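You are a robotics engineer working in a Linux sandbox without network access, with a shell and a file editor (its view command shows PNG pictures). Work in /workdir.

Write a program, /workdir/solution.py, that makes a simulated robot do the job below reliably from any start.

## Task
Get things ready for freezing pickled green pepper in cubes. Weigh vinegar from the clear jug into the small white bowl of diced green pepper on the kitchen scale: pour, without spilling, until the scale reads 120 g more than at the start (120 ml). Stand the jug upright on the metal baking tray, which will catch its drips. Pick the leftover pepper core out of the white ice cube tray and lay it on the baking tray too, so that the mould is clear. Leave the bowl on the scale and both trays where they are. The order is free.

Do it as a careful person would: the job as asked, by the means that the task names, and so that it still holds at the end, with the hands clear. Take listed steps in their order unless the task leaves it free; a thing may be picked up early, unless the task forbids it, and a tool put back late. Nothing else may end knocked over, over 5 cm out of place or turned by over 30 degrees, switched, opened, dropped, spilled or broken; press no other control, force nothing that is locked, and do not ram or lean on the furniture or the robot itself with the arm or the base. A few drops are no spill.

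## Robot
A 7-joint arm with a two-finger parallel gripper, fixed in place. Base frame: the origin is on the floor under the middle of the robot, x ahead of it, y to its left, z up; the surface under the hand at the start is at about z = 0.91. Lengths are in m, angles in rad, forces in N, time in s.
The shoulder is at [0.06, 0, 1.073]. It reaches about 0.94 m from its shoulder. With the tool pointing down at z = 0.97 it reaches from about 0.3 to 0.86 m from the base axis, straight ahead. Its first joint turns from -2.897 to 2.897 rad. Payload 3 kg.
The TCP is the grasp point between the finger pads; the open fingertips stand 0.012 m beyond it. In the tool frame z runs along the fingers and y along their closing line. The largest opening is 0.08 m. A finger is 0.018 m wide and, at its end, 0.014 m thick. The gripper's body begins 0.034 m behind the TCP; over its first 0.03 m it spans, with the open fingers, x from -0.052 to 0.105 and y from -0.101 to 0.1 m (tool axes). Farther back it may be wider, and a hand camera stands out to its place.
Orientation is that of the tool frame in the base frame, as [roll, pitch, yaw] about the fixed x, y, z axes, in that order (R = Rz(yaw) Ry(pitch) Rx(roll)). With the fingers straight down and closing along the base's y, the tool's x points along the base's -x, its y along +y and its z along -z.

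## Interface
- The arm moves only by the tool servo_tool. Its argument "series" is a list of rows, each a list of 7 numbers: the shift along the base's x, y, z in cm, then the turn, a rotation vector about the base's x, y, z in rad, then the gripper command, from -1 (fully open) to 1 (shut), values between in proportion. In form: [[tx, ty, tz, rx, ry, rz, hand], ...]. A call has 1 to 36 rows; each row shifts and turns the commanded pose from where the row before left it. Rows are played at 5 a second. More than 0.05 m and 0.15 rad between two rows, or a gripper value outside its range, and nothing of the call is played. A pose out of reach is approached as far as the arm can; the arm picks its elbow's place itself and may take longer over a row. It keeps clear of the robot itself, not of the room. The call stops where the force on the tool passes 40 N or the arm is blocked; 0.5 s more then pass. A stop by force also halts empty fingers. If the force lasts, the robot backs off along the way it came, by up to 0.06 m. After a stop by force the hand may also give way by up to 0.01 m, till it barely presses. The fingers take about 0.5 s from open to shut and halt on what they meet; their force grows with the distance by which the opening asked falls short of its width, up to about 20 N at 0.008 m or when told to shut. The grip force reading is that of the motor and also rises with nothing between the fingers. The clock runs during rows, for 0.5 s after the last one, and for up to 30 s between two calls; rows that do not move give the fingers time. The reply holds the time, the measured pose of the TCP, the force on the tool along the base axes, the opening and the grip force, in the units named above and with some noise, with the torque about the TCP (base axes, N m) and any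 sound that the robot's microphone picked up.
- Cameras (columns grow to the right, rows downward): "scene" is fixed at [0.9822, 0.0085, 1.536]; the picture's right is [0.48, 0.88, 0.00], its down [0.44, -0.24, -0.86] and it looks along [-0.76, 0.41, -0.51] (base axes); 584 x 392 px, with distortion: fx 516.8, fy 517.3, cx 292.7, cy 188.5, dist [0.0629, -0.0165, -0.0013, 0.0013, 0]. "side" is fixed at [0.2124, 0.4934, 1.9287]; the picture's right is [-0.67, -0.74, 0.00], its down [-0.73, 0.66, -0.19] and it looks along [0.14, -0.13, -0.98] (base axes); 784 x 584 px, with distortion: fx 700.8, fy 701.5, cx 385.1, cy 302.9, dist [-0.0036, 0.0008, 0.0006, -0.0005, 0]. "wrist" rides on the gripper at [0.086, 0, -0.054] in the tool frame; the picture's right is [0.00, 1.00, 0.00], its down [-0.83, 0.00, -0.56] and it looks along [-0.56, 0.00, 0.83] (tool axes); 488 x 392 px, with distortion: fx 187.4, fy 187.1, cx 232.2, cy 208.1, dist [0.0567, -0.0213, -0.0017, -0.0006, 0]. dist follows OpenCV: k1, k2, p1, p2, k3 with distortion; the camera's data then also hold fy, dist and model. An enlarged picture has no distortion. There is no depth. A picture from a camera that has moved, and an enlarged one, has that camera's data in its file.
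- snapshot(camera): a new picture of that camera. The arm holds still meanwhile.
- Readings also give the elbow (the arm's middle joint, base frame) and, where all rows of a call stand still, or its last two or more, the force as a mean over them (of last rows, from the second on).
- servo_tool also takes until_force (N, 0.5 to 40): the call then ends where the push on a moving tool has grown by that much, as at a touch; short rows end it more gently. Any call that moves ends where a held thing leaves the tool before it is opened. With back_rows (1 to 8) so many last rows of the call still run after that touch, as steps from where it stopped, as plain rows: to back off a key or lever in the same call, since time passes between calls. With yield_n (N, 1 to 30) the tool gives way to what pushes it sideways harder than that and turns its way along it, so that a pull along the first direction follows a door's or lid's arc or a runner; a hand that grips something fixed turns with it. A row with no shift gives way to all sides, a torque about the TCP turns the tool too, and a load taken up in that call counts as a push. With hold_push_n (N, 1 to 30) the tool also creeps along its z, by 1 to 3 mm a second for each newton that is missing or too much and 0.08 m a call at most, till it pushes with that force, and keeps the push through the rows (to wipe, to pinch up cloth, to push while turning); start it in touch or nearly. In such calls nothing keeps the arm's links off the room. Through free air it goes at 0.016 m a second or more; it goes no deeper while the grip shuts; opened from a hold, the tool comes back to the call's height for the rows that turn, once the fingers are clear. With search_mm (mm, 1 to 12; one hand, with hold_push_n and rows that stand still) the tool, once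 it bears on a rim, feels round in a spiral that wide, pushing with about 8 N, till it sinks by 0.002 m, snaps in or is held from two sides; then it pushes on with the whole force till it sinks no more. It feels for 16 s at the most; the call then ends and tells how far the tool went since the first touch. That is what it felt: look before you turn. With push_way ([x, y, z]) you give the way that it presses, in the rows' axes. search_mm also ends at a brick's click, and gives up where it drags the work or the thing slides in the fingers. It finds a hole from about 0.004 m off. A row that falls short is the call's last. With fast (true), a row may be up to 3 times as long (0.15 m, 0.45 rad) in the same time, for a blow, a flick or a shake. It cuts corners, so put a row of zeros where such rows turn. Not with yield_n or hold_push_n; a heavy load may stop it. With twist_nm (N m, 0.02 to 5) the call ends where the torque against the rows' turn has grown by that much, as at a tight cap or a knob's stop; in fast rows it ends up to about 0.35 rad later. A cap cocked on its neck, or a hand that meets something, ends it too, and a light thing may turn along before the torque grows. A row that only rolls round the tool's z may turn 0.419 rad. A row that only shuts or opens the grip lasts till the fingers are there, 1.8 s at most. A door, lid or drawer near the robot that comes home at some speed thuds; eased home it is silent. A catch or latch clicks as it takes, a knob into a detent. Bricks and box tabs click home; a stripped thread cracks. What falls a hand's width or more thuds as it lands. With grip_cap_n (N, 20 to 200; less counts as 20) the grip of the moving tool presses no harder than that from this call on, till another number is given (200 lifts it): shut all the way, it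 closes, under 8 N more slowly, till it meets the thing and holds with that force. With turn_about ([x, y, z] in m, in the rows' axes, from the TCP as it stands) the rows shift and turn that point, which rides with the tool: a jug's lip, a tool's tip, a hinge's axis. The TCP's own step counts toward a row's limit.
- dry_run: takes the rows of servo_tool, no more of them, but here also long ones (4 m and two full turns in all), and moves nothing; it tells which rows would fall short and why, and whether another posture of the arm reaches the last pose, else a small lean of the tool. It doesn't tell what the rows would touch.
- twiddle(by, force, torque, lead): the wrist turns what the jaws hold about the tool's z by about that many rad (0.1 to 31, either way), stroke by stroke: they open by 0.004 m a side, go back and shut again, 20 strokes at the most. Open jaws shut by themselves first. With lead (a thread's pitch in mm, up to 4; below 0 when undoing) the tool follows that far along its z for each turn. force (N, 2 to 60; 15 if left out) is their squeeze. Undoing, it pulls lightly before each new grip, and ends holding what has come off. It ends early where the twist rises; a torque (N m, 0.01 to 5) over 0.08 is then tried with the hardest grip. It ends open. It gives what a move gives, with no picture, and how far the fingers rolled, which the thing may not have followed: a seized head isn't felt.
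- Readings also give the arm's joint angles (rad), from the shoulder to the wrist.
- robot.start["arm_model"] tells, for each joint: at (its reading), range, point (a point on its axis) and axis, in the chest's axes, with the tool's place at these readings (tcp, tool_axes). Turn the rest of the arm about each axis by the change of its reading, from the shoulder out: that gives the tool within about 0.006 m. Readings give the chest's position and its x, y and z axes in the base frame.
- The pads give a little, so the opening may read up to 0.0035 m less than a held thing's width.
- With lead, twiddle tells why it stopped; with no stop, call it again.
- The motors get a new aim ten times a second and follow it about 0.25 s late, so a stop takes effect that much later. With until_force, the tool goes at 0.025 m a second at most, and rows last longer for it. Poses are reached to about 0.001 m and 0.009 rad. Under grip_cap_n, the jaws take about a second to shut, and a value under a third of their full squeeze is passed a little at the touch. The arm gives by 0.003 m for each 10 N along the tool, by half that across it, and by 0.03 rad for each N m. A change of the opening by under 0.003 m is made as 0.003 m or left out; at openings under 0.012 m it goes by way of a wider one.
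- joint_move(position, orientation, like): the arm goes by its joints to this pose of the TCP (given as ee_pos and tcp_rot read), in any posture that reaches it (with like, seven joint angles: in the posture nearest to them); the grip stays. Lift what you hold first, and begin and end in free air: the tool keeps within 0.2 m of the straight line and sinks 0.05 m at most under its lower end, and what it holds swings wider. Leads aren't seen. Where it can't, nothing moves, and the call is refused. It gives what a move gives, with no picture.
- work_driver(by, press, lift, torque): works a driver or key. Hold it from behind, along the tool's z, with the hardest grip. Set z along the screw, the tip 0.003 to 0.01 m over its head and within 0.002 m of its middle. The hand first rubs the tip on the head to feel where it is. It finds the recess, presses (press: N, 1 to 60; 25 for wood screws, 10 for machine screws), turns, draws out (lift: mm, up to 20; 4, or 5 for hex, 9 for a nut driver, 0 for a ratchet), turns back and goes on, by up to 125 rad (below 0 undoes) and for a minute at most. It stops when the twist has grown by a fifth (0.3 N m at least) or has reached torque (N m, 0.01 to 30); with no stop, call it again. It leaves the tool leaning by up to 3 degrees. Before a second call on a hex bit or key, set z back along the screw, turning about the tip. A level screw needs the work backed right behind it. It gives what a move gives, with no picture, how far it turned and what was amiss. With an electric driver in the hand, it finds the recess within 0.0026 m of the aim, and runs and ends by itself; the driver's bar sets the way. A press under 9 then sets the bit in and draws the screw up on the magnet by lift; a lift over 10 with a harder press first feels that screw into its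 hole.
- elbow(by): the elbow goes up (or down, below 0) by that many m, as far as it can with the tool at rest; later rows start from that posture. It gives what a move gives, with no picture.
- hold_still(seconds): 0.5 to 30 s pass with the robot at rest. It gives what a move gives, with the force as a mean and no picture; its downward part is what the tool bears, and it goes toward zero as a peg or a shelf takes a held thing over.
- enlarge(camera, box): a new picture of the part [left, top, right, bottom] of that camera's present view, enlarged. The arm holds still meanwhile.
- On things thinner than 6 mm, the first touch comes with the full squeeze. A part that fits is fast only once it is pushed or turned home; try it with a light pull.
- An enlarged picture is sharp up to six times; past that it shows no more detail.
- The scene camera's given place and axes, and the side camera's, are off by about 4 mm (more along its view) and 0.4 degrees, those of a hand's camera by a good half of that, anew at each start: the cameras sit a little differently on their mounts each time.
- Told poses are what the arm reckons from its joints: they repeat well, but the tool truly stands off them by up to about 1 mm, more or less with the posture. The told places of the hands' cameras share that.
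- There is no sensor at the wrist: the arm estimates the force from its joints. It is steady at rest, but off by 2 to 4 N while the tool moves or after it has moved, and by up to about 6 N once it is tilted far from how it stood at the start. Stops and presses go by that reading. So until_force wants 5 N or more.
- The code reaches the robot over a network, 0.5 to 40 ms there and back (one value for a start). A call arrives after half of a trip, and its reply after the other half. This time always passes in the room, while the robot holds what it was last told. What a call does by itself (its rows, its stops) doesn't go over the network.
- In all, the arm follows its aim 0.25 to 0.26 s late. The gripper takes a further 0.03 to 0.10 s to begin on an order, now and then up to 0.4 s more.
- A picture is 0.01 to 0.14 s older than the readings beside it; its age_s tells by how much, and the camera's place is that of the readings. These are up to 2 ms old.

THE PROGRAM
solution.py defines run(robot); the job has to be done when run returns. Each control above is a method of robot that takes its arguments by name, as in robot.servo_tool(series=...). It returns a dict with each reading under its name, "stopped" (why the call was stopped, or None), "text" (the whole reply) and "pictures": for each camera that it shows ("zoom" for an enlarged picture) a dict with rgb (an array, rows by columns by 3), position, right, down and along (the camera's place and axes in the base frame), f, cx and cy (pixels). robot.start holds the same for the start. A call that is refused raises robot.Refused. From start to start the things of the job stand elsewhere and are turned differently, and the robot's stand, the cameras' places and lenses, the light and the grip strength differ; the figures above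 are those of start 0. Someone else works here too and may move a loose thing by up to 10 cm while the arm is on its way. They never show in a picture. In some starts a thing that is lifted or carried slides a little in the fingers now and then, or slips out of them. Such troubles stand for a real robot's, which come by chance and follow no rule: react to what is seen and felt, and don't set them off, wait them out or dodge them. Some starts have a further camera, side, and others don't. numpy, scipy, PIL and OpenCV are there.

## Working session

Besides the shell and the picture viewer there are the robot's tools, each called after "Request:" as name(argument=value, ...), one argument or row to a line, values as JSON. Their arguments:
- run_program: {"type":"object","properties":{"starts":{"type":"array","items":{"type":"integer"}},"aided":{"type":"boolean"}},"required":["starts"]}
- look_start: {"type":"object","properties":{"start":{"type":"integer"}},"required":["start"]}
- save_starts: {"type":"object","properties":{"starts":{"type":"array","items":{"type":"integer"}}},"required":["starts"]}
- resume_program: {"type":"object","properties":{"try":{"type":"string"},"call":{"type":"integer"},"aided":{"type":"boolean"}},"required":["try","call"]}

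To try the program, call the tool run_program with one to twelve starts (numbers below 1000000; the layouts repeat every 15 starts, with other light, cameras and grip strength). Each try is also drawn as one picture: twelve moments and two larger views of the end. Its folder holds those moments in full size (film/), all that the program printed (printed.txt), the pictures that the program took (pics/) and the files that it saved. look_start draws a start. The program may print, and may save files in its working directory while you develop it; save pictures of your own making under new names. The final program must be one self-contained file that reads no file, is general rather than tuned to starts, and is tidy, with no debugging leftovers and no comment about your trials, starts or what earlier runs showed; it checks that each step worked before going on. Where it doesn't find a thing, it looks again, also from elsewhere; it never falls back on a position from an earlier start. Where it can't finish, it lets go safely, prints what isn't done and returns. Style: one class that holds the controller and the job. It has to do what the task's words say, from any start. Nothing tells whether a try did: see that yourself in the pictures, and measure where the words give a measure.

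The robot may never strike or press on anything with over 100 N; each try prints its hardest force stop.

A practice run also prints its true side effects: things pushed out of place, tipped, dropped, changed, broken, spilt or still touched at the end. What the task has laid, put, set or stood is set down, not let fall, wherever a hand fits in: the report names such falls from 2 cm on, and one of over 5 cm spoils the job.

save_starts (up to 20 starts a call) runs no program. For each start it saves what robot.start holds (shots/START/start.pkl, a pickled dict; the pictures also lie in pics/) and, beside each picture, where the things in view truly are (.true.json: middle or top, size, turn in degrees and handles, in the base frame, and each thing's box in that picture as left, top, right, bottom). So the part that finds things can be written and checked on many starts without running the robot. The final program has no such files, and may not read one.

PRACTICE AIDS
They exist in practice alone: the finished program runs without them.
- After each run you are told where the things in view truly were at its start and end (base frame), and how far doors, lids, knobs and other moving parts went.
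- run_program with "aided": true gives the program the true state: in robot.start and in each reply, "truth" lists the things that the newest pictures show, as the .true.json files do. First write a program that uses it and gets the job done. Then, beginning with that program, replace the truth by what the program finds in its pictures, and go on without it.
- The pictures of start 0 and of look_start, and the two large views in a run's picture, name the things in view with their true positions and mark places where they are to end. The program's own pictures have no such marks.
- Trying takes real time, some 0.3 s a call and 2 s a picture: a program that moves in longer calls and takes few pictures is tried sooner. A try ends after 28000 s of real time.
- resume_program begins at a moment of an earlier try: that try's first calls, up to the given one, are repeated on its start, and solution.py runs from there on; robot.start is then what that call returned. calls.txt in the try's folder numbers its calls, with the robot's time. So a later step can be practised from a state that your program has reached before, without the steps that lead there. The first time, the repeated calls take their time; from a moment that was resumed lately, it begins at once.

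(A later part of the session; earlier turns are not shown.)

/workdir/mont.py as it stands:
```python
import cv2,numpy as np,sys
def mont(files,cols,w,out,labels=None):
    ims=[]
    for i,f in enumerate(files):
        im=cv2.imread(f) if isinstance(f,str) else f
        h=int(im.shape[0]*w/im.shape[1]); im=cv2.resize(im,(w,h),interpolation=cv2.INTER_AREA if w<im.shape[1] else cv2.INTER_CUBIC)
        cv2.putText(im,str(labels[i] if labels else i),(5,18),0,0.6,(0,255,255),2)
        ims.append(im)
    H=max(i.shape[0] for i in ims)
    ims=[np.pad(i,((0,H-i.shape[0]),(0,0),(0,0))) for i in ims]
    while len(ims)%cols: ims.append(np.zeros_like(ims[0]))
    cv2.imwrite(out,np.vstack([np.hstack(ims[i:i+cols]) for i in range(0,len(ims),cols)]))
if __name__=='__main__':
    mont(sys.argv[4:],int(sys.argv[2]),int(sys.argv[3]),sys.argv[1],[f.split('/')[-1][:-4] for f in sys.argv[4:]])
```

View /workdir/v/a143.png

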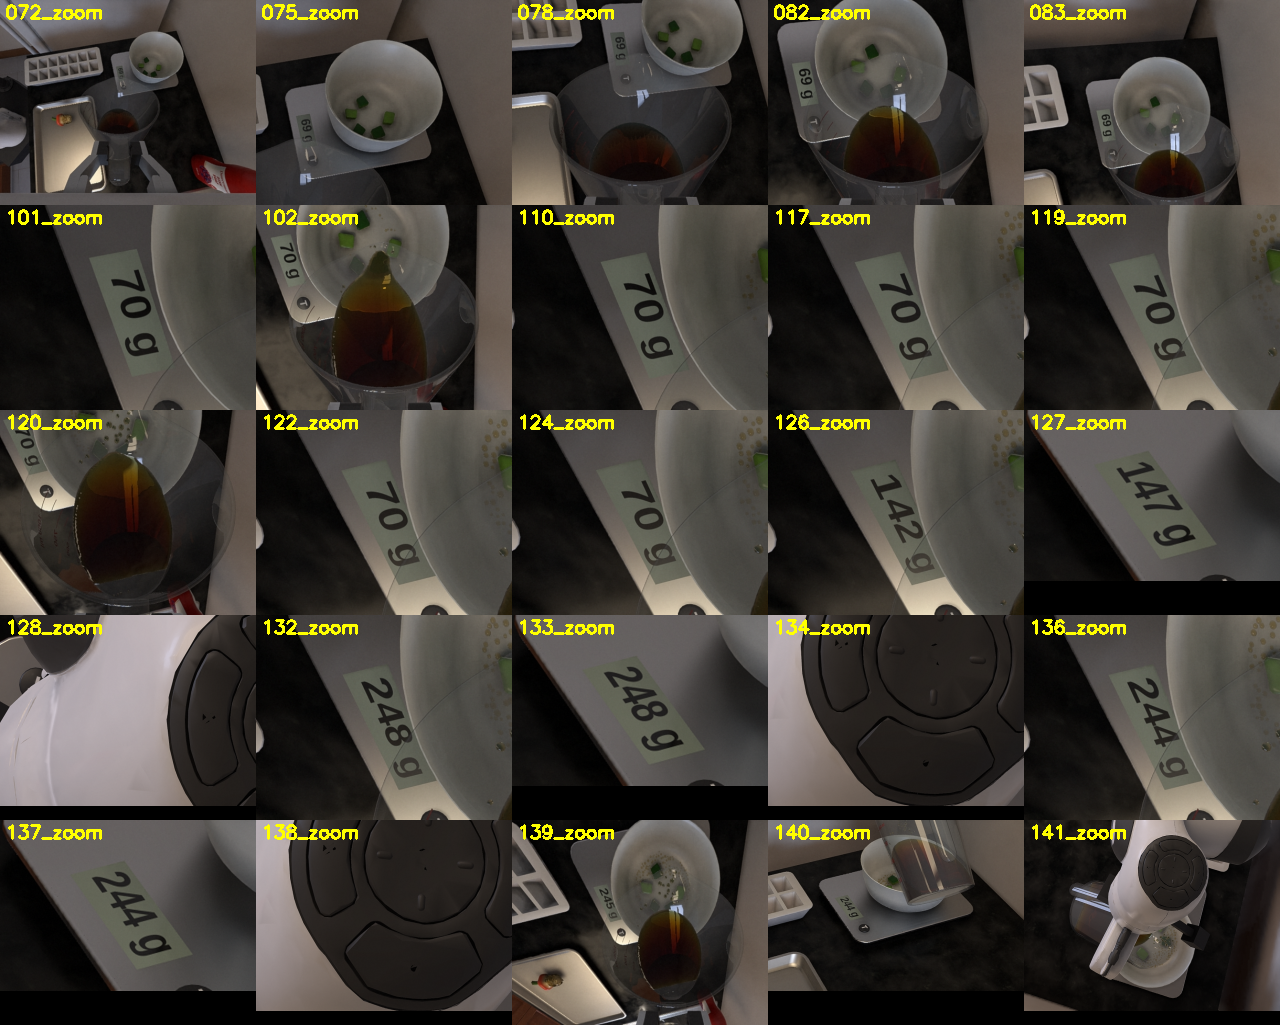

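```bash
cd /workdir && cd runs/071_start138/pics && python3 ../../../mont.py /workdir/v/a138.png 4 320 092_wrist.png 104_zoom.png 107_zoom.png 108_zoom.png 111_zoom.png 112_zoom.png 116_zoom.png 161_zoom.png 163_zoom.png 164_zoom.png 166_zoom.png 169_zoom.png; cd /workdir; sed -n 1,480p solution.py
```

```text
"""Moves the pepper core to the baking tray, weighs vinegar into the bowl and stands the jug on the tray.

Places on the counter are complex numbers x + iy, headings are complex numbers of length 1, and heights
count from the counter. The hand's axes are the tool's turned over: z is up when the fingers point down.
"""
import cv2
import numpy as np
from scipy import fft, ndimage
from scipy.spatial.transform import Rotation

AMOUNT = 120
COUNTER = 0.91
UP = np.array([0.0, 0.0, 1.0])

# Heights of the things, and of the hand on its ways.
TRAY_FLOOR, SCALE_TOP, MOULD_TOP, BOWL_RIM = 0.004, 0.018, 0.032, 0.084
CARRY_CORE, OVER_MOULD, OVER_JUG, CARRY_JUG, TRAVEL, OVERVIEW = 0.06, 0.084, 0.2, 0.232, 0.28, 0.39
# The corners of the hand's body, from the TCP.
HAND = np.array([-0.052 - 0.1j, -0.052 + 0.1j, 0.11 - 0.1j, 0.11 + 0.1j])
# The display's place on the scale, whose heading points away from the reader.
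DISPLAY = -0.085
# Points of the jug, from the middle of its base, with x toward the spout.
HANDLE = np.array([-0.077, 0.0, 0.127])
LIP = np.array([0.073, 0.0, 0.143])
TOE = np.array([0.051, 0.0, 0.0])
# The height at which its wall is pinched, and the part of the tray in which it stands flat.
PINCH, JUG_ROOM = 0.133, (0.175, 0.085)

# The display's characters, 0 to 9 and g.
FONT = """
...--... ...--... ...--... ...--... ....---. .------. ...--... .------. ...--... ...--... ..---.--
.-###+-. ..+##-.. .-####-. .+####-. ...-##+. .######. .-+###-. +######- .+####-. .-###+-. .+###+#+
.##-+#+. .+###-.. -##++##. -##++##. ...+##+. -##----. .+#++##. -++++##- -##--##- -##-+#+. -#+..##+
-#+..+#- -+-+#-.. -+-..##- -+-..##- ..-#+#+. -#+..... -#+..--. ....-#+. -#+..+#- +#+..##- +#-..-#+
-#+..+#- ...+#-.. ....-##. ....-##. .-#+-#+. -#++++-. -#+-+-.. ....+#-. -##--##. +#-..+#- +#-..-#+
+#-..+#- ...+#-.. ...-+#+. ..-##+-. .+#.-#+. -######. +#####+. ...-#+.. .-####-. -#+.-##- +#-..+#+
+#-..+#- ...+#-.. ..-##+.. ..-++#+. -#-.-#+. ---..+#- +#+..##- ...##... -##--#+. .+#####- -#+..##+
-#+..+#- ...+#-.. .-##-... .....+#- ##+++#++ .....+#+ -#+..+#- ..-#+... +#-..+#- ..---+#- .+###+#-
-#+..##. ...+#-.. .##-.... +#-..+#- ++++###+ -+-..+#- -#+..+#- ..+#-... +#-..+#- ---..##. ..--.-#-
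.+#++#+. .++##++- +##++++- -##++##. ....-#-. -##++##. .+#++##. ..##.... -##--##. -##++#+. -++..+#-
..+##+.. -+++###- ++#####- .-+##+-. ....-#-. .-+##+-. ..+##+-. ..++.... .-###+-. .-###+.. .+####+.
........ ........ ........ ........ ........ ........ ........ ........ ........ ........ ...--...
"""
GLYPHS = [
    cv2.resize(np.float32([[".-+#".index(mark) for mark in row] for row in FONT.split()[k::11]]),
               (24, 36), interpolation=cv2.INTER_CUBIC)
    for k in range(11)
]


def point(place, height):
    """The point that stands so high over a place."""
    return np.stack(np.broadcast_arrays(np.real(place), np.imag(place), COUNTER + height), -1)


def plan(vector):
    """A point or direction as seen from above."""
    return vector[..., 0] + 1j * vector[..., 1]


def unit(direction):
    return direction / np.abs(direction)


def spin(degrees):
    return np.exp(1j * np.radians(degrees))


def frame(heading=1, pitch=0.0, roll=0.0):
    """Axes whose x points along the heading and dips by the pitch (degrees)."""
    return Rotation.from_euler("ZXY", [np.angle(heading, deg=True), roll, pitch], degrees=True).as_matrix()


def square(centre, half, step, heading=1):
    """The places of a square grid, by rows and columns."""
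    ticks = np.arange(-round(half / step), round(half / step) + 1) * step
    return centre + heading * (ticks[None] + 1j * ticks[:, None])


def combinations(*choices):
    return np.stack(np.meshgrid(*choices, indexing="ij"), -1).reshape(-1, len(choices))


def circle(radius, centre=0):
    return centre + radius * spin(np.linspace(-180, 180, 121))


def rounded(length, width, radius, centre=0):
    arc = radius * spin(np.linspace(0, 90, 16))
    corner = complex(length / 2 - radius, width / 2 - radius)
    line = np.r_[corner + arc, -corner.conjugate() + 1j * arc, -corner - arc, corner.conjugate() - 1j * arc]
    return centre + np.r_[line, line[0]]


def trace(lines, height, gap=0.003):
    """Level lines cut into short segments: an array of (start or end, segment, xyz)."""
    segments = []
    for line in lines:
        run = np.r_[0, np.cumsum(np.abs(np.diff(line)))]
        even = np.interp(np.linspace(0, run[-1], int(run[-1] / gap) + 2), run, line)
        segments.append([even[:-1], even[1:]])
    return point(np.hstack(segments), height - COUNTER)


# Each thing's edges, level by level; the turn (degrees) after which it looks the same; the least fit that counts.
JUG_RIM = trace([circle(0.0586 + 0.0125 * np.exp(-(np.linspace(-180, 180, 121) / 19) ** 2))], 0.144)
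JUG_HANDLE = trace([np.array([-0.062, -0.096, -0.096, -0.062]) + 0.0112j * np.array([1, 1, -1, -1])], 0.127, 0.0015)
CELLS = [rounded(0.0285, 0.038, 0.002, complex(0.0352 * k, y)) for k in range(-3, 4) for y in (-0.022, 0.022)]
SHAPES = {
    "jug": ([JUG_RIM, JUG_HANDLE], 360, 0.33),
    "bowl": ([trace([circle(0.079)], BOWL_RIM)], 1, 0.4),
    "scale": ([trace([rounded(0.22, 0.17, 0.02)], SCALE_TOP, 0.005),
               trace([rounded(0.024, 0.06, 0, DISPLAY), circle(0.009, DISPLAY - 0.055j)], SCALE_TOP),
               trace([circle(0.079, 0.02)], BOWL_RIM)], 360, 0.45),
    "mould": ([trace([rounded(0.27, 0.105, 0.013)], MOULD_TOP, 0.002), trace(CELLS, MOULD_TOP, 0.005)], 180, 0.4),
    "tray": ([trace([rounded(0.298, 0.208, 0.022)], 0.018),
              trace([rounded(0.265, 0.175, 0.012)], TRAY_FLOOR, 0.006)], 180, 0.5),
}
# The edges of an open finger as the hand camera sees them (y + iz in mm), and of both fingers in the hand's axes.
FINGER = [np.array(line) for line in ([41 - 11.2j, 55 - 11.2j, 55 + 3.2j], [56.8 + 4.2j, 67 + 20.2j, 67 + 28.2j],
                                      [49.7 - 10.8j, 49.7 + 3.2j], [40 + 12.7j, 48.8 + 4.2j, 58 + 19.2j])]
FINGERS = np.roll(trace([side / 1000 for line in FINGER for side in (line, -line.conj())], 0.0082, 0.001), 1, -1)


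def project(picture, points):
    offset = points - picture["position"]
    depth = np.maximum(offset @ picture["along"], 1e-3)
    x, y = offset @ picture["right"] / depth, offset @ picture["down"] / depth
    k1, k2, p1, p2, _ = picture.get("dist", np.zeros(5))
    r = np.minimum(x * x + y * y, 2.8)
    gain = 1 + k1 * r + k2 * r * r
    x, y = x * gain + 2 * p1 * x * y + p2 * (r + 2 * x * x), y * gain + p1 * (r + 2 * y * y) + 2 * p2 * x * y
    return np.stack([picture["cx"] + picture["f"] * x, picture["cy"] + picture.get("fy", picture["f"]) * y], -1)


def pixels_per_metre(picture, target):
    return picture["f"] / np.linalg.norm(target - picture["position"])


def top_view(picture, places, height):
    """The picture laid on a level grid of places, and which of them it shows."""
    points = point(places, height)
    pixels = project(picture, points).astype(np.float32)
    seen = (pixels > 1).all(-1) & (pixels < np.subtract(picture["rgb"].shape[1::-1], 2)).all(-1)
    cell = abs(places[0, 1] - places[0, 0]) * pixels_per_metre(picture, points.mean((0, 1)))
    smooth = cv2.GaussianBlur(picture["rgb"].astype(np.float32), (0, 0), max(0.3, 0.4 * cell))
    return cv2.remap(smooth, pixels, None, cv2.INTER_LINEAR, borderMode=cv2.BORDER_REPLICATE), seen


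def is_red(rgb):
    return rgb[..., 0] > 2 * rgb[..., 1:].max(-1) + 8


def is_green(rgb):
    return (rgb[..., 1] > 1.1 * rgb[..., 0] + 3) & (rgb[..., 1] > 1.4 * rgb[..., 2] + 3)


def vinegar_share(picture, place):
    """How much of a ring at the bottom of a jug that stands there looks brown."""
    places = square(place, 0.042, 0.002)
    view, seen = top_view(picture, places, 0.025)
    tint = np.median((picture["rgb"][..., 0] + 1.0) / (picture["rgb"][..., 2] + 1.0))
    return np.mean((seen & (view[..., 0] > 1.35 * tint * view[..., 2]))[abs(abs(places - place) - 0.036) < 0.003])


def edge_field(rgb, blur, spread, faint=None):
    """The direction of the edge at each pixel as a doubled angle, fading out below a faint contrast."""
    down, right = np.gradient(cv2.GaussianBlur(np.log(rgb.mean(-1, dtype=np.float32) + 20), (0, 0), blur))
    along = 1j * right - down
    faint = faint or 0.7 * np.median(np.abs(along)) + 1e-5
    return ndimage.gaussian_filter(along ** 2 / (np.abs(along) ** 2 + faint ** 2), spread)


def edge_gauge(picture, target, tolerance):
    """A function that rates segments near a target: 1 on an edge of the picture, 0 where they are out of view."""
    scale = pixels_per_metre(picture, target)
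    field = edge_field(picture["rgb"], max(0.8, 0.0004 * scale), max(0.8, tolerance * scale))

    def rate(segments):
        start, end = np.moveaxis(plan(project(picture, segments)), -2, 0)
        middle = (start + end) / 2
        edges = ndimage.map_coordinates(field, [middle.imag, middle.real], order=1)
        return (edges * unit(end - start + 1e-9).conj() ** 2).real

    return rate


def overall_fit(ratings):
    """One figure for a whole outline, in which its weaker half counts most."""
    seen = ratings[ratings != 0]
    if len(seen) < 0.55 * len(ratings):
        return 0.0
    weaker = np.sort(ndimage.uniform_filter1d(seen, 9))[:len(seen) // 2]
    return (seen.mean() + weaker.mean()) / 2 * np.sqrt(len(seen) / len(ratings))


def climb(rate, outline_at, start, steps):
    """Improves the figures that place an outline, in ever finer steps."""
    best, moves = np.array(start, float), combinations(*[(0, -step, step) for step in steps])
    for fraction in (1, 0.5, 0.25):
        for _ in range(8):
            choice = rate(outline_at(best + fraction * moves)).mean(-1).argmax()
            best = best + fraction * moves[choice]
            if choice == 0:
                break
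    return best


def scan(pictures, parts, near, reach, headings):
    """Rough (x, y, yaw) of the best matches of an outline around a place, by correlating top views."""
    step = 0.003 if reach < 0.2 else 0.005
    margin = int(max(np.abs(plan(part)).max() for part in parts) / step) + 2
    places = square(near, reach + margin * step, step)
    size, inner = (fft.next_fast_len(len(places)),) * 2, (slice(margin, len(places) - margin),) * 2
    spectra = []
    for part in parts:
        views = [top_view(picture, places, part[0, 0, 2]) for picture in pictures]
        spectra.append(fft.fft2(sum(edge_field(view, 0.7, 0.6, 0.025) * seen for view, seen in views), size))
    maps = []
    for heading in headings:
        total = 0
        for part, spectrum in zip(parts, spectra):
            start, end = plan(part) * heading / step
            pattern = np.zeros(size, np.complex64)
            cells = np.round([start.imag, start.real]).astype(int)
            np.add.at(pattern, tuple(cells), unit(end - start) ** 2)
            total = total + spectrum * fft.fft2(pattern).conj()
        maps.append(fft.ifft2(total).real[inner])
    maps, found = np.array(maps), []
    best = maps.max(0)
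    peaks = np.argwhere(best == ndimage.maximum_filter(best, 7))
    for row, column in peaks[np.argsort(-best[tuple(peaks.T)])[:8]]:
        place = places[inner][row, column]
        by_heading = maps[:, max(row - 1, 0):row + 2, max(column - 1, 0):column + 2].max((1, 2))
        tops = np.flatnonzero(by_heading == ndimage.maximum_filter1d(by_heading, 5, mode="wrap"))
        found += [(place.real, place.imag, np.angle(headings[k])) for k in tops[np.argsort(-by_heading[tops])[:2]]]
    return found


class Job:
    """The arm's controller and the steps of the job. A step that fails raises RuntimeError."""

    def __init__(self, robot):
        self.robot = robot
        self.state = robot.start
        self.cameras = dict(robot.start["pictures"])
        self.shoulder = plan(np.array(robot.start["chest position"])) + 0.06
        self.wrist_range = robot.start["arm_model"]["range"][6]
        position, axes = self.pose()
        wrist = self.cameras["wrist"]
        self.mount = {key: wrist[key] @ axes for key in ("right", "down", "along")}
        self.mount["position"] = (wrist["position"] - position) @ axes
        self.mount_fit = 0.35
        self.opening = 0.08
        self.places, self.headings = {}, {}
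        self.held = self.good_place = None
        # The grips tried on the core, and how far behind the middle of the jug its handle is taken.
        self.core_grips, self.handle_reach = [], 0.078
        # How the jug hangs in the hand: its pitch (degrees), and how far its handle is ahead, above and beside.
        self.hold = np.zeros(4)
        # The hand's pitch and pose as last aimed at while pouring, and the jug's tilt at which vinegar ran.
        self.pitch, self.aim, self.brink = 0.0, None, 55.0
        self.goal = self.grams = None

    # Moving the arm

    def pose(self):
        axes = Rotation.from_euler("xyz", self.state["tcp_rot"]).as_matrix() * [1, -1, -1]
        return np.array(self.state["ee_pos"]), axes

    def row(self, shift=(0, 0, 0), turn=(0, 0, 0)):
        return [*(100 * float(x) for x in shift), *(float(x) for x in turn), float(1 - self.opening / 0.04)]

    def steps(self, shift, turn, speed, turn_speed):
        count = int(5 * max(np.linalg.norm(shift) / speed, np.linalg.norm(turn) / turn_speed)) + 1
        return [self.row(shift / count, turn / count)] * count

    def play(self, rows, **options):
        """Plays rows of any number. Only a touch that was asked for may end them early."""
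        target = self.pose()[0] + np.sum(rows, 0)[:3] / 100
        for first in range(0, len(rows), 36):
            self.state = self.robot.servo_tool(series=rows[first:first + 36], **options)
            if self.state["stopped"] and "until_force" in options:
                return
            if self.state["stopped"]:
                raise RuntimeError(self.state["stopped"])
        if not options and np.linalg.norm(self.pose()[0] - target) > 0.01:
            raise RuntimeError("the arm fell short")

    def move(self, position=None, axes=None, speed=0.2, turn_speed=0.6, **options):
        """Goes straight to a pose, at no more than so many m and rad a second, and keeps the elbow up."""
        start, start_axes = self.pose()
        shift = np.zeros(3) if position is None else position - start
        turn = np.zeros(3) if axes is None else Rotation.from_matrix(axes @ start_axes.T).as_rotvec()
        if np.linalg.norm(shift) > 0.001 or np.linalg.norm(turn) > 0.01:
            self.play(self.steps(shift, turn, speed, turn_speed), **options)
        if not options and abs(np.sin(self.state["joint angles"][1:3]).prod()) > 0.3:
            self.state = self.robot.elbow(by=0.2)

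    def descend(self, place, height):
        """Feels its way down around a thing, and must get all the way."""
        self.move(point(place, height), until_force=10)
        if np.linalg.norm(self.pose()[0] - point(place, height)) > 0.004:
            raise RuntimeError("something is in the fingers' way")

    def set_opening(self, opening, **options):
        self.opening = opening
        self.state = self.robot.servo_tool(series=[self.row()] * 2, **options)

    def wrist_angle(self, place, heading):
        """About where the last joint stands when the upright hand has this place and heading."""
        middle = np.mean(self.wrist_range)
        return middle + np.angle((self.shoulder - place) / heading * np.exp(-1j * middle))

    def swing_angle(self, place, heading):
        """The turn about the vertical that leads to a heading without running the last joint into its stop."""
        start, axes = self.pose()
        bearing = np.angle((place - self.shoulder) / (plan(start) - self.shoulder))
        rough = self.state["joint angles"][6] - self.wrist_angle(place, heading) + bearing
        return rough + np.angle(heading / plan(axes[:, 0]) * np.exp(-1j * rough))

    def swing(self, position, heading, speed=0.2):
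        self.play(self.steps(position - self.pose()[0], UP * self.swing_angle(plan(position), heading), speed, 0.7))

    def drawn_in(self, place):
        """The nearest place that the upright hand reaches with ease."""
        return self.shoulder + unit(place - self.shoulder) * np.clip(abs(place - self.shoulder), 0.3, 0.68)

    def sheltered(self, place):
        """A place nearby where the hand can turn: clear of the robot, and not past the scale, where walls may be."""
        origin, facing = self.places["scale"], self.headings["scale"]
        local, shoulder = (self.drawn_in(place) - origin) / facing, (self.shoulder - origin) / facing
        side = min(local.imag, 0)
        nearest = shoulder.real + np.sqrt(max(0.4 ** 2 - (side - shoulder.imag) ** 2, 0))
        return origin + facing * complex(np.clip(local.real, nearest, -0.02), side)

    def rise(self):
        """Brings the empty hand up to travelling height, fingers down."""
        position, axes = self.pose()
        if position[2] < COUNTER + OVER_JUG - 0.02:
            self.move(point(plan(position), OVER_JUG - 0.01))
        if position[2] < COUNTER + TRAVEL - 0.005 or axes[2, 2] < 0.999:
            self.move(point(self.drawn_in(plan(position)), TRAVEL), frame(plan(axes[:, 0])))

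    def travel(self, place, heading, height):
        """Takes the empty hand over the top of everything to above a place."""
        self.rise()
        level = max(height, TRAVEL)
        if abs(self.swing_angle(place, heading)) > 0.2:
            self.move(point(self.sheltered(plan(self.pose()[0])), TRAVEL))
            self.swing(point(self.sheltered(place), level), heading)
        self.move(point(self.drawn_in(place), level), frame(heading))
        self.move(point(place, height), frame(heading))

    def gap_to(self, name, place, heading):
        """How far the body of the upright hand stays from the middle of a thing."""
        local = (self.places.get(name, self.shoulder + 9) - place) / heading
        return np.hypot(np.maximum(abs(local.real - 0.034) - 0.086, 0), np.maximum(abs(local.imag) - 0.1, 0))

    def has_room(self, place, heading):
        """Whether the upright hand, working low at this place, stays off its joint stops, the wall and the bottle."""
        low, high = self.wrist_range
        return (low + 0.25 < self.wrist_angle(place, heading) < high - 0.25
                and ((place + heading * HAND - self.places["scale"]) / self.headings["scale"]).real.max() < 0.135
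                and self.gap_to("bottle", place, heading) > 0.042)

    def reaches(self, place, heading, *heights):
        """Whether the upright hand gets to each of these heights over a place."""
        shifts = np.diff([self.pose()[0], *(point(place, height) for height in heights)], axis=0)
        rows = [self.row(shifts[0], UP * self.swing_angle(place, heading)), *map(self.row, shifts[1:])]
        return self.robot.dry_run(series=rows)["text"].startswith("every row is in reach")

    # Looking

    def placed(self, camera, picture):
        """A picture as taken now: the hand camera's place follows from the hand's pose and the camera's mount."""
        if camera != "wrist":
            return picture
        position, axes = self.pose()
        view = {key: axes @ vector for key, vector in self.mount.items()}
        return {**picture, **view, "position": position + view["position"]}

    def snapshot(self, camera):
        return self.placed(camera, self.robot.snapshot(camera=camera)["pictures"][camera])

    def enlarge(self, camera, points):
        """An enlarged picture that spans the points, or the whole view if they lie outside it."""
        view = self.placed(camera, self.cameras[camera])
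        pixels = np.clip(project(view, points).reshape(-1, 2), 0, view["rgb"].shape[1::-1])
        low, high = pixels.min(0), pixels.max(0)
        if (high - low).min() < 12:
            return self.snapshot(camera)
        reply = self.robot.enlarge(camera=camera, box=[int(x) for x in (*low, *high)])
        return self.placed(camera, reply["pictures"]["zoom"])

    def calibrate(self):
        """Corrects the hand camera's mount by how it shows the wide open fingers. The best fit so far counts."""
        position, axes = self.pose()

        def fingers_at(shifts):
            return position + (FINGERS - shifts[:, None, None]) @ axes.T

        picture, shifts = self.snapshot("wrist"), combinations(*[np.linspace(-0.0105, 0.0105, 15)] * 3)
        rough, fine = (edge_gauge(picture, position, tolerance) for tolerance in (0.001, 0.0003))
        shift = climb(rough, fingers_at, shifts[rough(fingers_at(shifts)).mean(-1).argmax()], [0.001] * 3)
        shift = climb(fine, fingers_at, shift, [0.0005] * 3)
        fit = overall_fit(fine(fingers_at(shift[None]))[0])
        if fit > self.mount_fit:
            self.mount["position"], self.mount_fit = self.mount["position"] + shift, fit

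    def close_up(self, camera, place, height, radius):
        return self.enlarge(camera, point(circle(radius, place), height))

    def lies_on(self, name, place, length, width):
        local = (place - self.places[name]) / self.headings[name]
        return (abs(local.real) < length / 2) & (abs(local.imag) < width / 2)

    def floor_at(self, place):
        if self.lies_on("mould", place, 0.27, 0.105):
            return MOULD_TOP
        return TRAY_FLOOR if self.lies_on("tray", place, 0.3, 0.21) else 0.0

    def highest_edge(self, places):
        """The height of the highest thing that a finger would land on at or right by these places."""
        rim = self.lies_on("tray", places, 0.306, 0.216) & ~self.lies_on("tray", places, 0.265, 0.175)
        low = rim | self.lies_on("scale", places, 0.226, 0.176)
        return np.max(np.select([self.lies_on("mould", places, 0.278, 0.113), low], [MOULD_TOP, SCALE_TOP]))

    def matches(self, name, pictures, near, reach, heading=None):
        """The (fit, place, heading) at which a thing's outline may lie, the best first."""
        parts, period, _ = SHAPES[name]
        if name == "jug":
            parts = [part + UP * min(self.floor_at(near), TRAY_FLOOR) for part in parts]
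        outline = np.hstack(parts)
        headings = spin(np.arange(0, period, 5)) if heading is None else heading * spin(np.arange(-10, 11, 5))
        turns = np.outer(np.radians(np.arange(0, period if heading is None else 1, 3)), (0, 0, 1))

        def outline_at(poses):
            x, y, yaw = poses.T[..., None, None]
            return point(x + 1j * y + plan(outline) * np.exp(1j * yaw), outline[..., 2])

        target = point(near, outline[0, 0, 2])
        gauges = [[edge_gauge(picture, target, tolerance) for tolerance in (0.002, 0.0006)] for picture in pictures]
        found = []
        for start in scan(pictures, parts, near, reach, headings):
            fits = []
            for rough, fine in gauges:
                pose = climb(rough, outline_at, start, (0.003, 0.003, 0.04))
                pose = climb(fine, outline_at, pose, (0.001, 0.001, 0.015))
                turn = turns[fine(outline_at(pose + turns)).mean(-1).argmax()]
                pose = climb(fine, outline_at, pose + turn, (0.001, 0.001, 0.015))
                fits.append(overall_fit(fine(outline_at(pose[None]))[0]))
            place = complex(*pose[:2])
            if name != "jug" or abs(place - self.places["scale"]) > 0.1 and abs(place - self.middle()) < 0.45:
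                found.append((np.mean(fits), place, np.exp(1j * pose[2])))
        return sorted(found, key=lambda match: -match[0])

    def accept(self, name, matches, least=None):
        """Notes the best match as the thing's place, if it fits well enough."""
        fit, place, heading = max(matches, key=lambda match: match[0], default=(0, 0, 0))
        if fit <= (least or SHAPES[name][2]):
            return False
        self.places[name], self.headings[name] = place, heading
        return True

    def sightings(self, name, place, camera="wrist", reach=0.12, heading=None):
        """The matches of a thing in a close-up of what lies around a place."""
        outline = np.hstack(SHAPES[name][0])
        picture = self.close_up(camera, place, outline[0, 0, 2], np.abs(plan(outline)).max() + 0.7 * reach)
        return [match for match in self.matches(name, [picture], place, reach, heading)
                if name != "jug" or vinegar_share(picture, match[1]) > 0.15]

    def update(self, name, camera="wrist"):
        """Looks for a thing around the place where it was last seen; tells whether it is there."""
        return self.accept(name, self.sightings(name, self.places[name], camera))

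    def find_again(self, name):
        """Finds a thing anew without moving the arm. A far camera is believed only if it shows a real move."""
        known = self.places[name]
        for camera in self.camera_order():
```

View /workdir/v/a138.png

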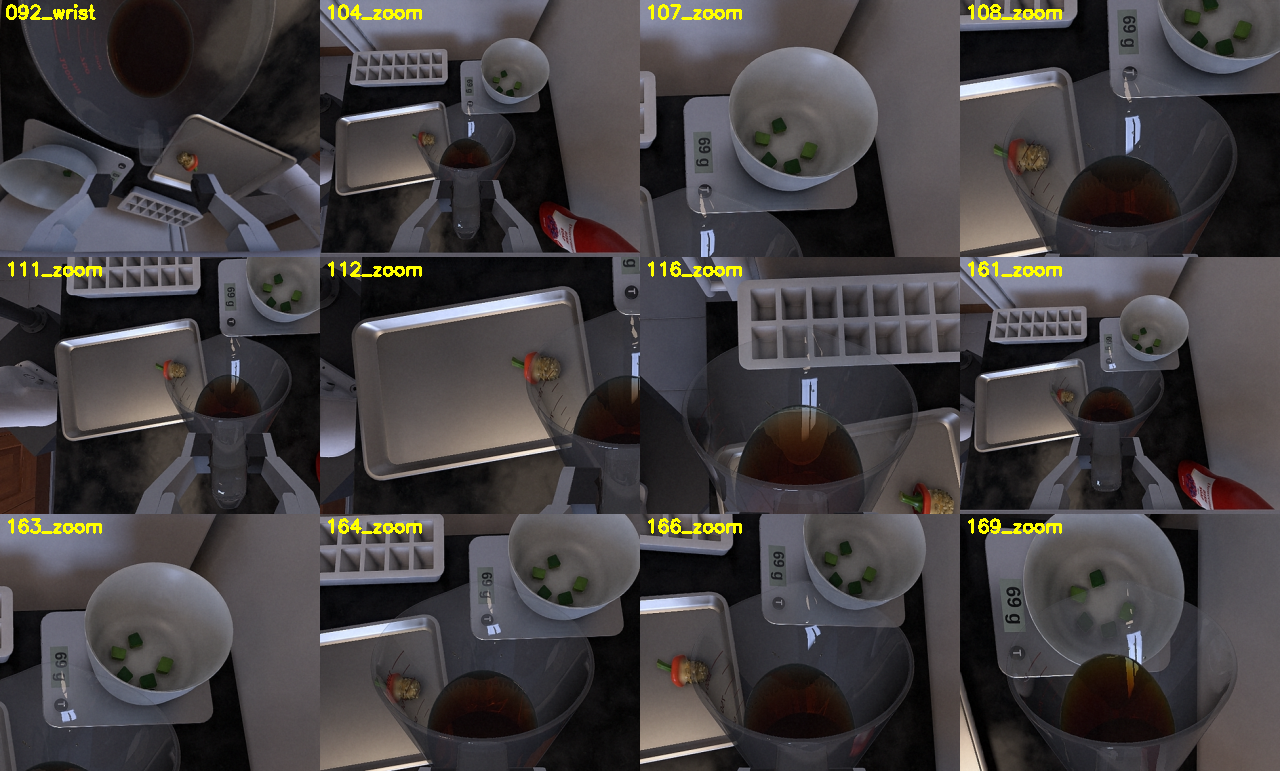

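```bash
cd /workdir; cat aid.py; cat dev.py | head -80; cat show.sh; ls
```

```text
import pickle, traceback, time
cx=lambda t: complex(*t['centre'][:2]); hd=lambda t: np.exp(1j*np.radians(t['yaw']))
WATCH=False
class Spy:
    def __init__(s,r):
        s.r=r; s.start=dict(r.start); s.resumed(); s.T={}; s.n=0; s.fresh=set(); s.touched=set(); s.Refused=r.Refused; s.clock=0; s.take(r.start); s.lastpics=[]; s.qs=[]
    def resumed(s):
        if 'wrist' not in s.start.get('pictures',{}) or 'arm_model' not in s.start:
            s.start['pictures']={c:s.r.snapshot(camera=c)['pictures'][c] for c in ('wrist','scene','side')}
            s.start.setdefault('arm_model',{'range':[[-2.897,2.897]]*6+[[-3.64774, 2.07694]]}); s.start.setdefault('chest position',[0,0,1.073])
    def take(s,rep):
        s.clock=rep.get('clock',s.clock)
        if 'truth' in rep: s.fresh={t['name'] for t in rep['truth']}
        for t in rep.get('truth',[]):
            old=s.T.get(t['name']); k='centre' if 'centre' in t else 'top'
            if old and k in old and t['name'] not in('green pepper chunk',*s.touched) and np.linalg.norm(np.subtract(old[k],t[k]))>0.004: print('  MOVED',t['name'],s.n,old[k],t[k])
            s.T[t['name']]=t
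    def __getattr__(s,k):
        f=getattr(s.r,k)
        if not callable(f): return f
        def g(**a):
            try: rep=f(**a)
            except s.r.Refused as e: print('  REFUSED',k,e); raise
            s.n+=1
            if k!='dry_run':
                s.take(rep)
                if k in('enlarge','snapshot'): s.lastpics=list(rep['pictures'].values())
                known=('clock','ee_pos','tcp_rot','force','moment','width','gripper_force','joint angles','elbow','chest position','chest axes','mean force',"joints allow a turn about the tool's z of")
                x=[l for l in rep['text'].split('\n') if l.split(':')[0] not in known and not l.startswith(('hardest press','stops so far'))]
                if k in('servo_tool','elbow'):
                    q=np.array(rep['joint angles']); s.qs.append(q)
                    if k=='elbow' or abs(np.sin(q[1:3]).prod())>0.3: print('  ELBOW',k,s.n,q.tolist(),rep['ee_pos'])
                    if k!='elbow' and any('lean' in l or 'thud' in l or 'out of reach' in l for l in x): print('  ALARM',s.n,x)
                if k in('servo_tool','hold_still') and (x or rep['stopped']): print('  !!',s.n,rep['clock'],str(rep['stopped'])[:80],[l[:150] for l in x if not l.startswith('stopped')],rep['ee_pos'],rep['force'],rep['joint angles'])
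            elif not rep['text'].startswith('every'): print('  dry',rep['text'][:100])
            return rep
        return g
class Watched(Job):
    log=[]
    def keep(s,kind,pics,**k):
        s.log.append(dict(kind=kind,pics=pics,T=dict(s.robot.T),pose=s.pose(),clock=s.state['clock'],n=s.robot.n,hold=s.hold.copy(),places=dict(s.places),headings=dict(s.headings),**k))
    def say(s,*a): print(f'[{s.robot.n} {s.robot.clock:.0f}s]',*a)
    def true(s,name):
        T=s.robot.T; n={'scale':'small white bowl','bowl':'small white bowl','mould':'ice cube tray','tray':'baking tray','jug':'measuring jug'}[name]
        if name=='tray' and 'tray' in T: return complex(*T['tray']['top'][:2]),hd(T['tray'])
        if n not in T: return None
        t=T[n]
        if name=='scale': f=hd(t)*-1j; return cx(t)-0.02*f,f
        if name=='jug': return cx(t)-0.0135*hd(t),-hd(t)
        return cx(t),hd(t)
    def matches(s,name,pictures,near,reach,heading=None):
        M=Job.matches(s,name,pictures,near,reach,heading); r=s.true(name); k=360/SHAPES[name][1]
        s.keep('find',pictures,name=name,near=near,reach=reach,true=r,heading=heading)
        s.say(' match',name,reach,[(round(float(m[0]),2),*((int(1000*abs(m[1]-r[0])),round(np.angle((m[2]/r[1])**k,deg=True)/k)) if r else (int(1000*abs(m[1]-near)),))) for m in M[:3]])
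        return M
    def descend(s,place,height):
        if s.robot.lastpics and 'jug' in s.places and height>0.1: s.say(' share',round(vinegar_share(s.placed('wrist',s.robot.lastpics[0]),s.places['jug']),2),'true local',np.round(1000*(place-s.true('jug')[0])/s.true('jug')[1],1)); s.keep('share',s.robot.lastpics)
        s.robot.touched.add('measuring jug' if height>0.1 else 'red pepper core'); Job.descend(s,place,height)
    def find_bottle(s):
        Job.find_bottle(s); s.say(' bottle',np.round((s.places.get('bottle',9)-s.places['bowl'])/s.headings['scale'],3))
    def find_core(s,picture,near,reach):
        r=Job.find_core(s,picture,near,reach); t=s.robot.T.get('red pepper core'); s.keep('core',[picture],near=near,reach=reach)
        s.say(' core',r and t and (np.round(1000*(r[0]-cx(t))/hd(t)),round(np.angle((r[1]/hd(t))**2,deg=True)/2)),t and (t['centre'],t['yaw'],t['tilt']), r is not None); return r
    def true_hold(s):
        t=s.robot.T.get('measuring jug')
        if not t: return np.zeros(4)
        p,G=s.pose(); c=G.T@(t['centre']-p); h=G.T@(t['handles'][0]-p)
        d=c-h; pitch=np.degrees(np.arctan2(-d[2],d[0])-np.arctan2(0.0075,0.0805))
        cands=np.arange(-30,110,0.1); e=[abs(np.degrees(np.arccos((G@frame(pitch=a))[2,2].clip(-1,1)))-t['tilt'])+0.3*abs(a-pitch) for a in cands]; pitch=cands[np.argmin(e)]
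        sh=c-frame(pitch=pitch)@(np.array([-0.0145,0,0.0725])-HANDLE)
        return np.array([pitch,sh[0],sh[2],sh[1]])
    def calibrate(s):
        import builtins; g=globals(); o=g['overall_fit']; F=[]
        g['overall_fit']=lambda r:(F.append(o(r)),F[-1])[1]
        try: Job.calibrate(s)
        finally: g['overall_fit']=o
        s.keep('cal',s.robot.lastpics); s.say(' cal',round(F[0],2),np.round(s.mount['position']*1e3,1))
    def measure_hold(s,leeway):
        g=globals(); o=g['overall_fit']; F=[]; pitch=s.hold[0]
        g['overall_fit']=lambda r:(F.append(o(r)),F[-1])[1]
        before=s.hold.copy(); fresh=None
        try: r=Job.measure_hold(s,leeway)
        finally: g['overall_fit']=o
        s.robot.lastpics=[s.placed('wrist',p) for p in s.robot.lastpics]; t=s.true_hold(); f=lambda h:np.round(h*[1,1e3,1e3,1e3],1).tolist()
        s.keep('hold',s.robot.lastpics,true=t,before=before,pitch=pitch,leeway=leeway,fresh=fresh)
        s.say(' hold',r,np.round(sorted(F)[::-1][:3],2),'exp',round(pitch,1),'got',f(s.hold),'true',f(t),'slide',round(-1e3*s.hold[1:3]@(.6,.8),1),round(-1e3*t[1:3]@(.6,.8),1),'w',s.state['width']); return r
    def read_digits(s,picture):
        r=Job.read_digits(s,picture)
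        if r is None: s.say(' unread'); s.keep('unread',[picture])
        else: print(f'{s.pitch+s.hold[0]:.1f}:{r}',end=' ')
        return r
    lasth=None
    def play(s,rows,**o):
        try: Job.play(s,rows,**o)
        finally:
            if s.held=='jug' and s.robot.T and WATCH:
                keep=s.robot.lastpics; s.robot.enlarge(camera='wrist',box=[100,50,400,350]); s.robot.lastpics=keep; t=s.true_hold()*[1,1e3,1e3,1e3]; j=s.robot.T.get('measuring jug')
                if j and (s.lasth is None or np.abs(t-s.lasth).max()>2): s.say('  HOLD',t.round(1).tolist(),'z',s.state['ee_pos'][2],'tilt',j['tilt'],'cz',j['centre'][2],'w',s.state['width'],'g',s.state['gripper_force'],traceback.extract_stack()[-3].name)
                s.lasth=t
    def attempt(s,step,tries):
        def watched():
            try: step()
            except Exception as e: s.say('TROUBLE',repr(e),traceback.extract_tb(e.__traceback__)[-1].name,[f.name for f in traceback.extract_tb(e.__traceback__)][1:]); raise
        return Job.attempt(s,watched,tries)
def wrap(name):
    def f(s,*a,**k):
        print(); l=s.state; s.say(name,'p',l['ee_pos'],'w',l['width'],'g',l['gripper_force'],'F',l['force']); return getattr(Job,name)(s,*a,**k)
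    setattr(Watched,name,f)
for n in 'survey pick_core lay_core release_here core_is_on_tray grip_jug turn_jug straighten_jug lift_jug come_to_bowl pour_portion settle stand_jug jug_is_on_tray let_go'.split(): wrap(n)
def run(robot):
    import io,contextlib
    buf=io.StringIO(); t0=time.process_time()
    with contextlib.redirect_stdout(buf):
        j=Watched(Spy(robot))
        try: j.run()
        except Exception: print(traceback.format_exc())
        print('cpu',time.process_time()-t0,'clock',j.robot.clock,'calls',j.robot.n,'qmin',np.min(j.robot.qs or [[0]],0).round(2).tolist(),'qmax',np.max(j.robot.qs or [[0]],0).round(2).tolist())
    open('out.txt','w').write(buf.getvalue())
    print('\n'.join(l[:200] for l in buf.getvalue().split('\n') if any(k in l for k in('TROUBLE','Error','Not done','Nothing','reads','MOVED','ELBOW','ALARM'))))
    pickle.dump(j.log,open('log.pkl','wb'))
import pickle,json,numpy as np,cv2,glob,os
from mont import mont
def project(p,X):
    d=np.asarray(X,float)-p['position']
    z=d@p['along']; z=np.where(z>1e-3,z,1e-3); x=d@p['right']/z; y=d@p['down']/z
    if 'dist' in p:
        k1,k2,p1,p2,k3=p['dist']; r=np.minimum(x*x+y*y,2.8); g=1+k1*r+k2*r*r+k3*r**3
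        x,y=x*g+2*p1*x*y+p2*(r+2*x*x),y*g+p1*(r+2*y*y)+2*p2*x*y
    return np.stack([p['cx']+p['f']*x,p['cy']+p.get('fy',p['f'])*y],-1)
def loadpic(f):
    f=f[:-4] if f.endswith('.png') else f
    p=json.load(open(f+'.json')); p={k:(np.array(v) if isinstance(v,list) else v) for k,v in p.items()}
    p['rgb']=cv2.imread(f+'.png')[...,::-1].copy(); return p
def start(s):
    d=pickle.load(open(f'shots/{s}/start.pkl','rb')); th={}
    for c in d['pictures']:
        for t in json.load(open(f'shots/{s}/pics/000_{c}.true.json'))['things']: th[t['name']]=t
    return d,th
def room(th):
    b=th['small white bowl']; a=np.radians(b['yaw']-90)
    return np.array([*b['centre'][:2],0]),np.array([[np.cos(a),-np.sin(a),0],[np.sin(a),np.cos(a),0],[0,0,1]])
def rect(p,o,R,ur,vr,z,res):
    u,v=np.meshgrid(np.arange(ur[0],ur[1],res),np.arange(vr[1],vr[0],-res))
    X=np.stack([u,v,np.full_like(u,z)],-1)@R.T+o
    q=project(p,X).astype(np.float32)
    return cv2.remap(p['rgb'],q[...,0],q[...,1],cv2.INTER_LINEAR)
def gam(im,g=0.6): return (255*(im/255.)**g).astype(np.uint8)
def planeview(p,o,a,b,ar,br,res,step=0.01,g=0.7):
    u,v=np.meshgrid(np.arange(ar[0],ar[1],res),np.arange(br[1],br[0],-res))
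    X=o+u[...,None]*a+v[...,None]*b
    q=project(p,X).astype(np.float32)
    im=gam(cv2.remap(p['rgb'],q[...,0],q[...,1],cv2.INTER_CUBIC),g)[...,::-1].copy(); ov=im.copy()
    if step:
      for k in range(int(ar[0]/step)-1,int(ar[1]/step)+1):
        x=int(round((k*step-ar[0])/res)); cv2.line(ov,(x,0),(x,3000),(0,255,0),1)
        if k%2==0: cv2.putText(im,str(int(round(k*step*1000))),(x-8,im.shape[0]-5),0,0.4,(0,255,255))
      for k in range(int(br[0]/step)-1,int(br[1]/step)+1):
        y=int(round((br[1]-k*step)/res)); cv2.line(ov,(0,y),(3000,y),(0,255,0),1)
        if k%2==0: cv2.putText(im,str(int(round(k*step*1000))),(0,y+4),0,0.4,(0,255,255))
    return cv2.addWeighted(im,0.8,ov,0.2,0)
#!/bin/bash
sed "s/np.complex128//g; s/; the commanded pose is now the measured one//" runs/$1/out.txt | grep -v '^$' | cut -c1-${2:-210}
aid.py
aid_v1.py
base.py
dev.py
exp.py
exp_core.py
exp_drop.py
exp_firm.py
exp_full.py
exp_grip.py
exp_inject.py
exp_jam.py
exp_lean.py
exp_lift.py
exp_noside.py
exp_peek.py
exp_probe.py
exp_slip.py
glyphs.py
glyphs2.py
ik.py
logs.py
mont.py
old
ov.py
ov2.py
per.py
per2.py
pics
runs
shots
show.sh
simpour.py
sol.py
sol_v1.py
solution.py
start0
t_bot.py
t_brown.py
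t_cal.py
t_cal2.py
t_cal3.py
t_cal4.py
t_cal5.py
t_cal6.py
t_coarse.py
t_disp.py
t_fine.py
t_fing.py
t_fing2.py
t_hand.py
t_hold.py
t_hold2.py
t_jam.py
t_jug.py
t_jugfit.py
t_last.py
t_noside.py
t_ocr.py
t_off.py
t_rep.py
t_tune.py
t_upd.py
t_view.py
t_wide.py
t_yaw.py
v
```

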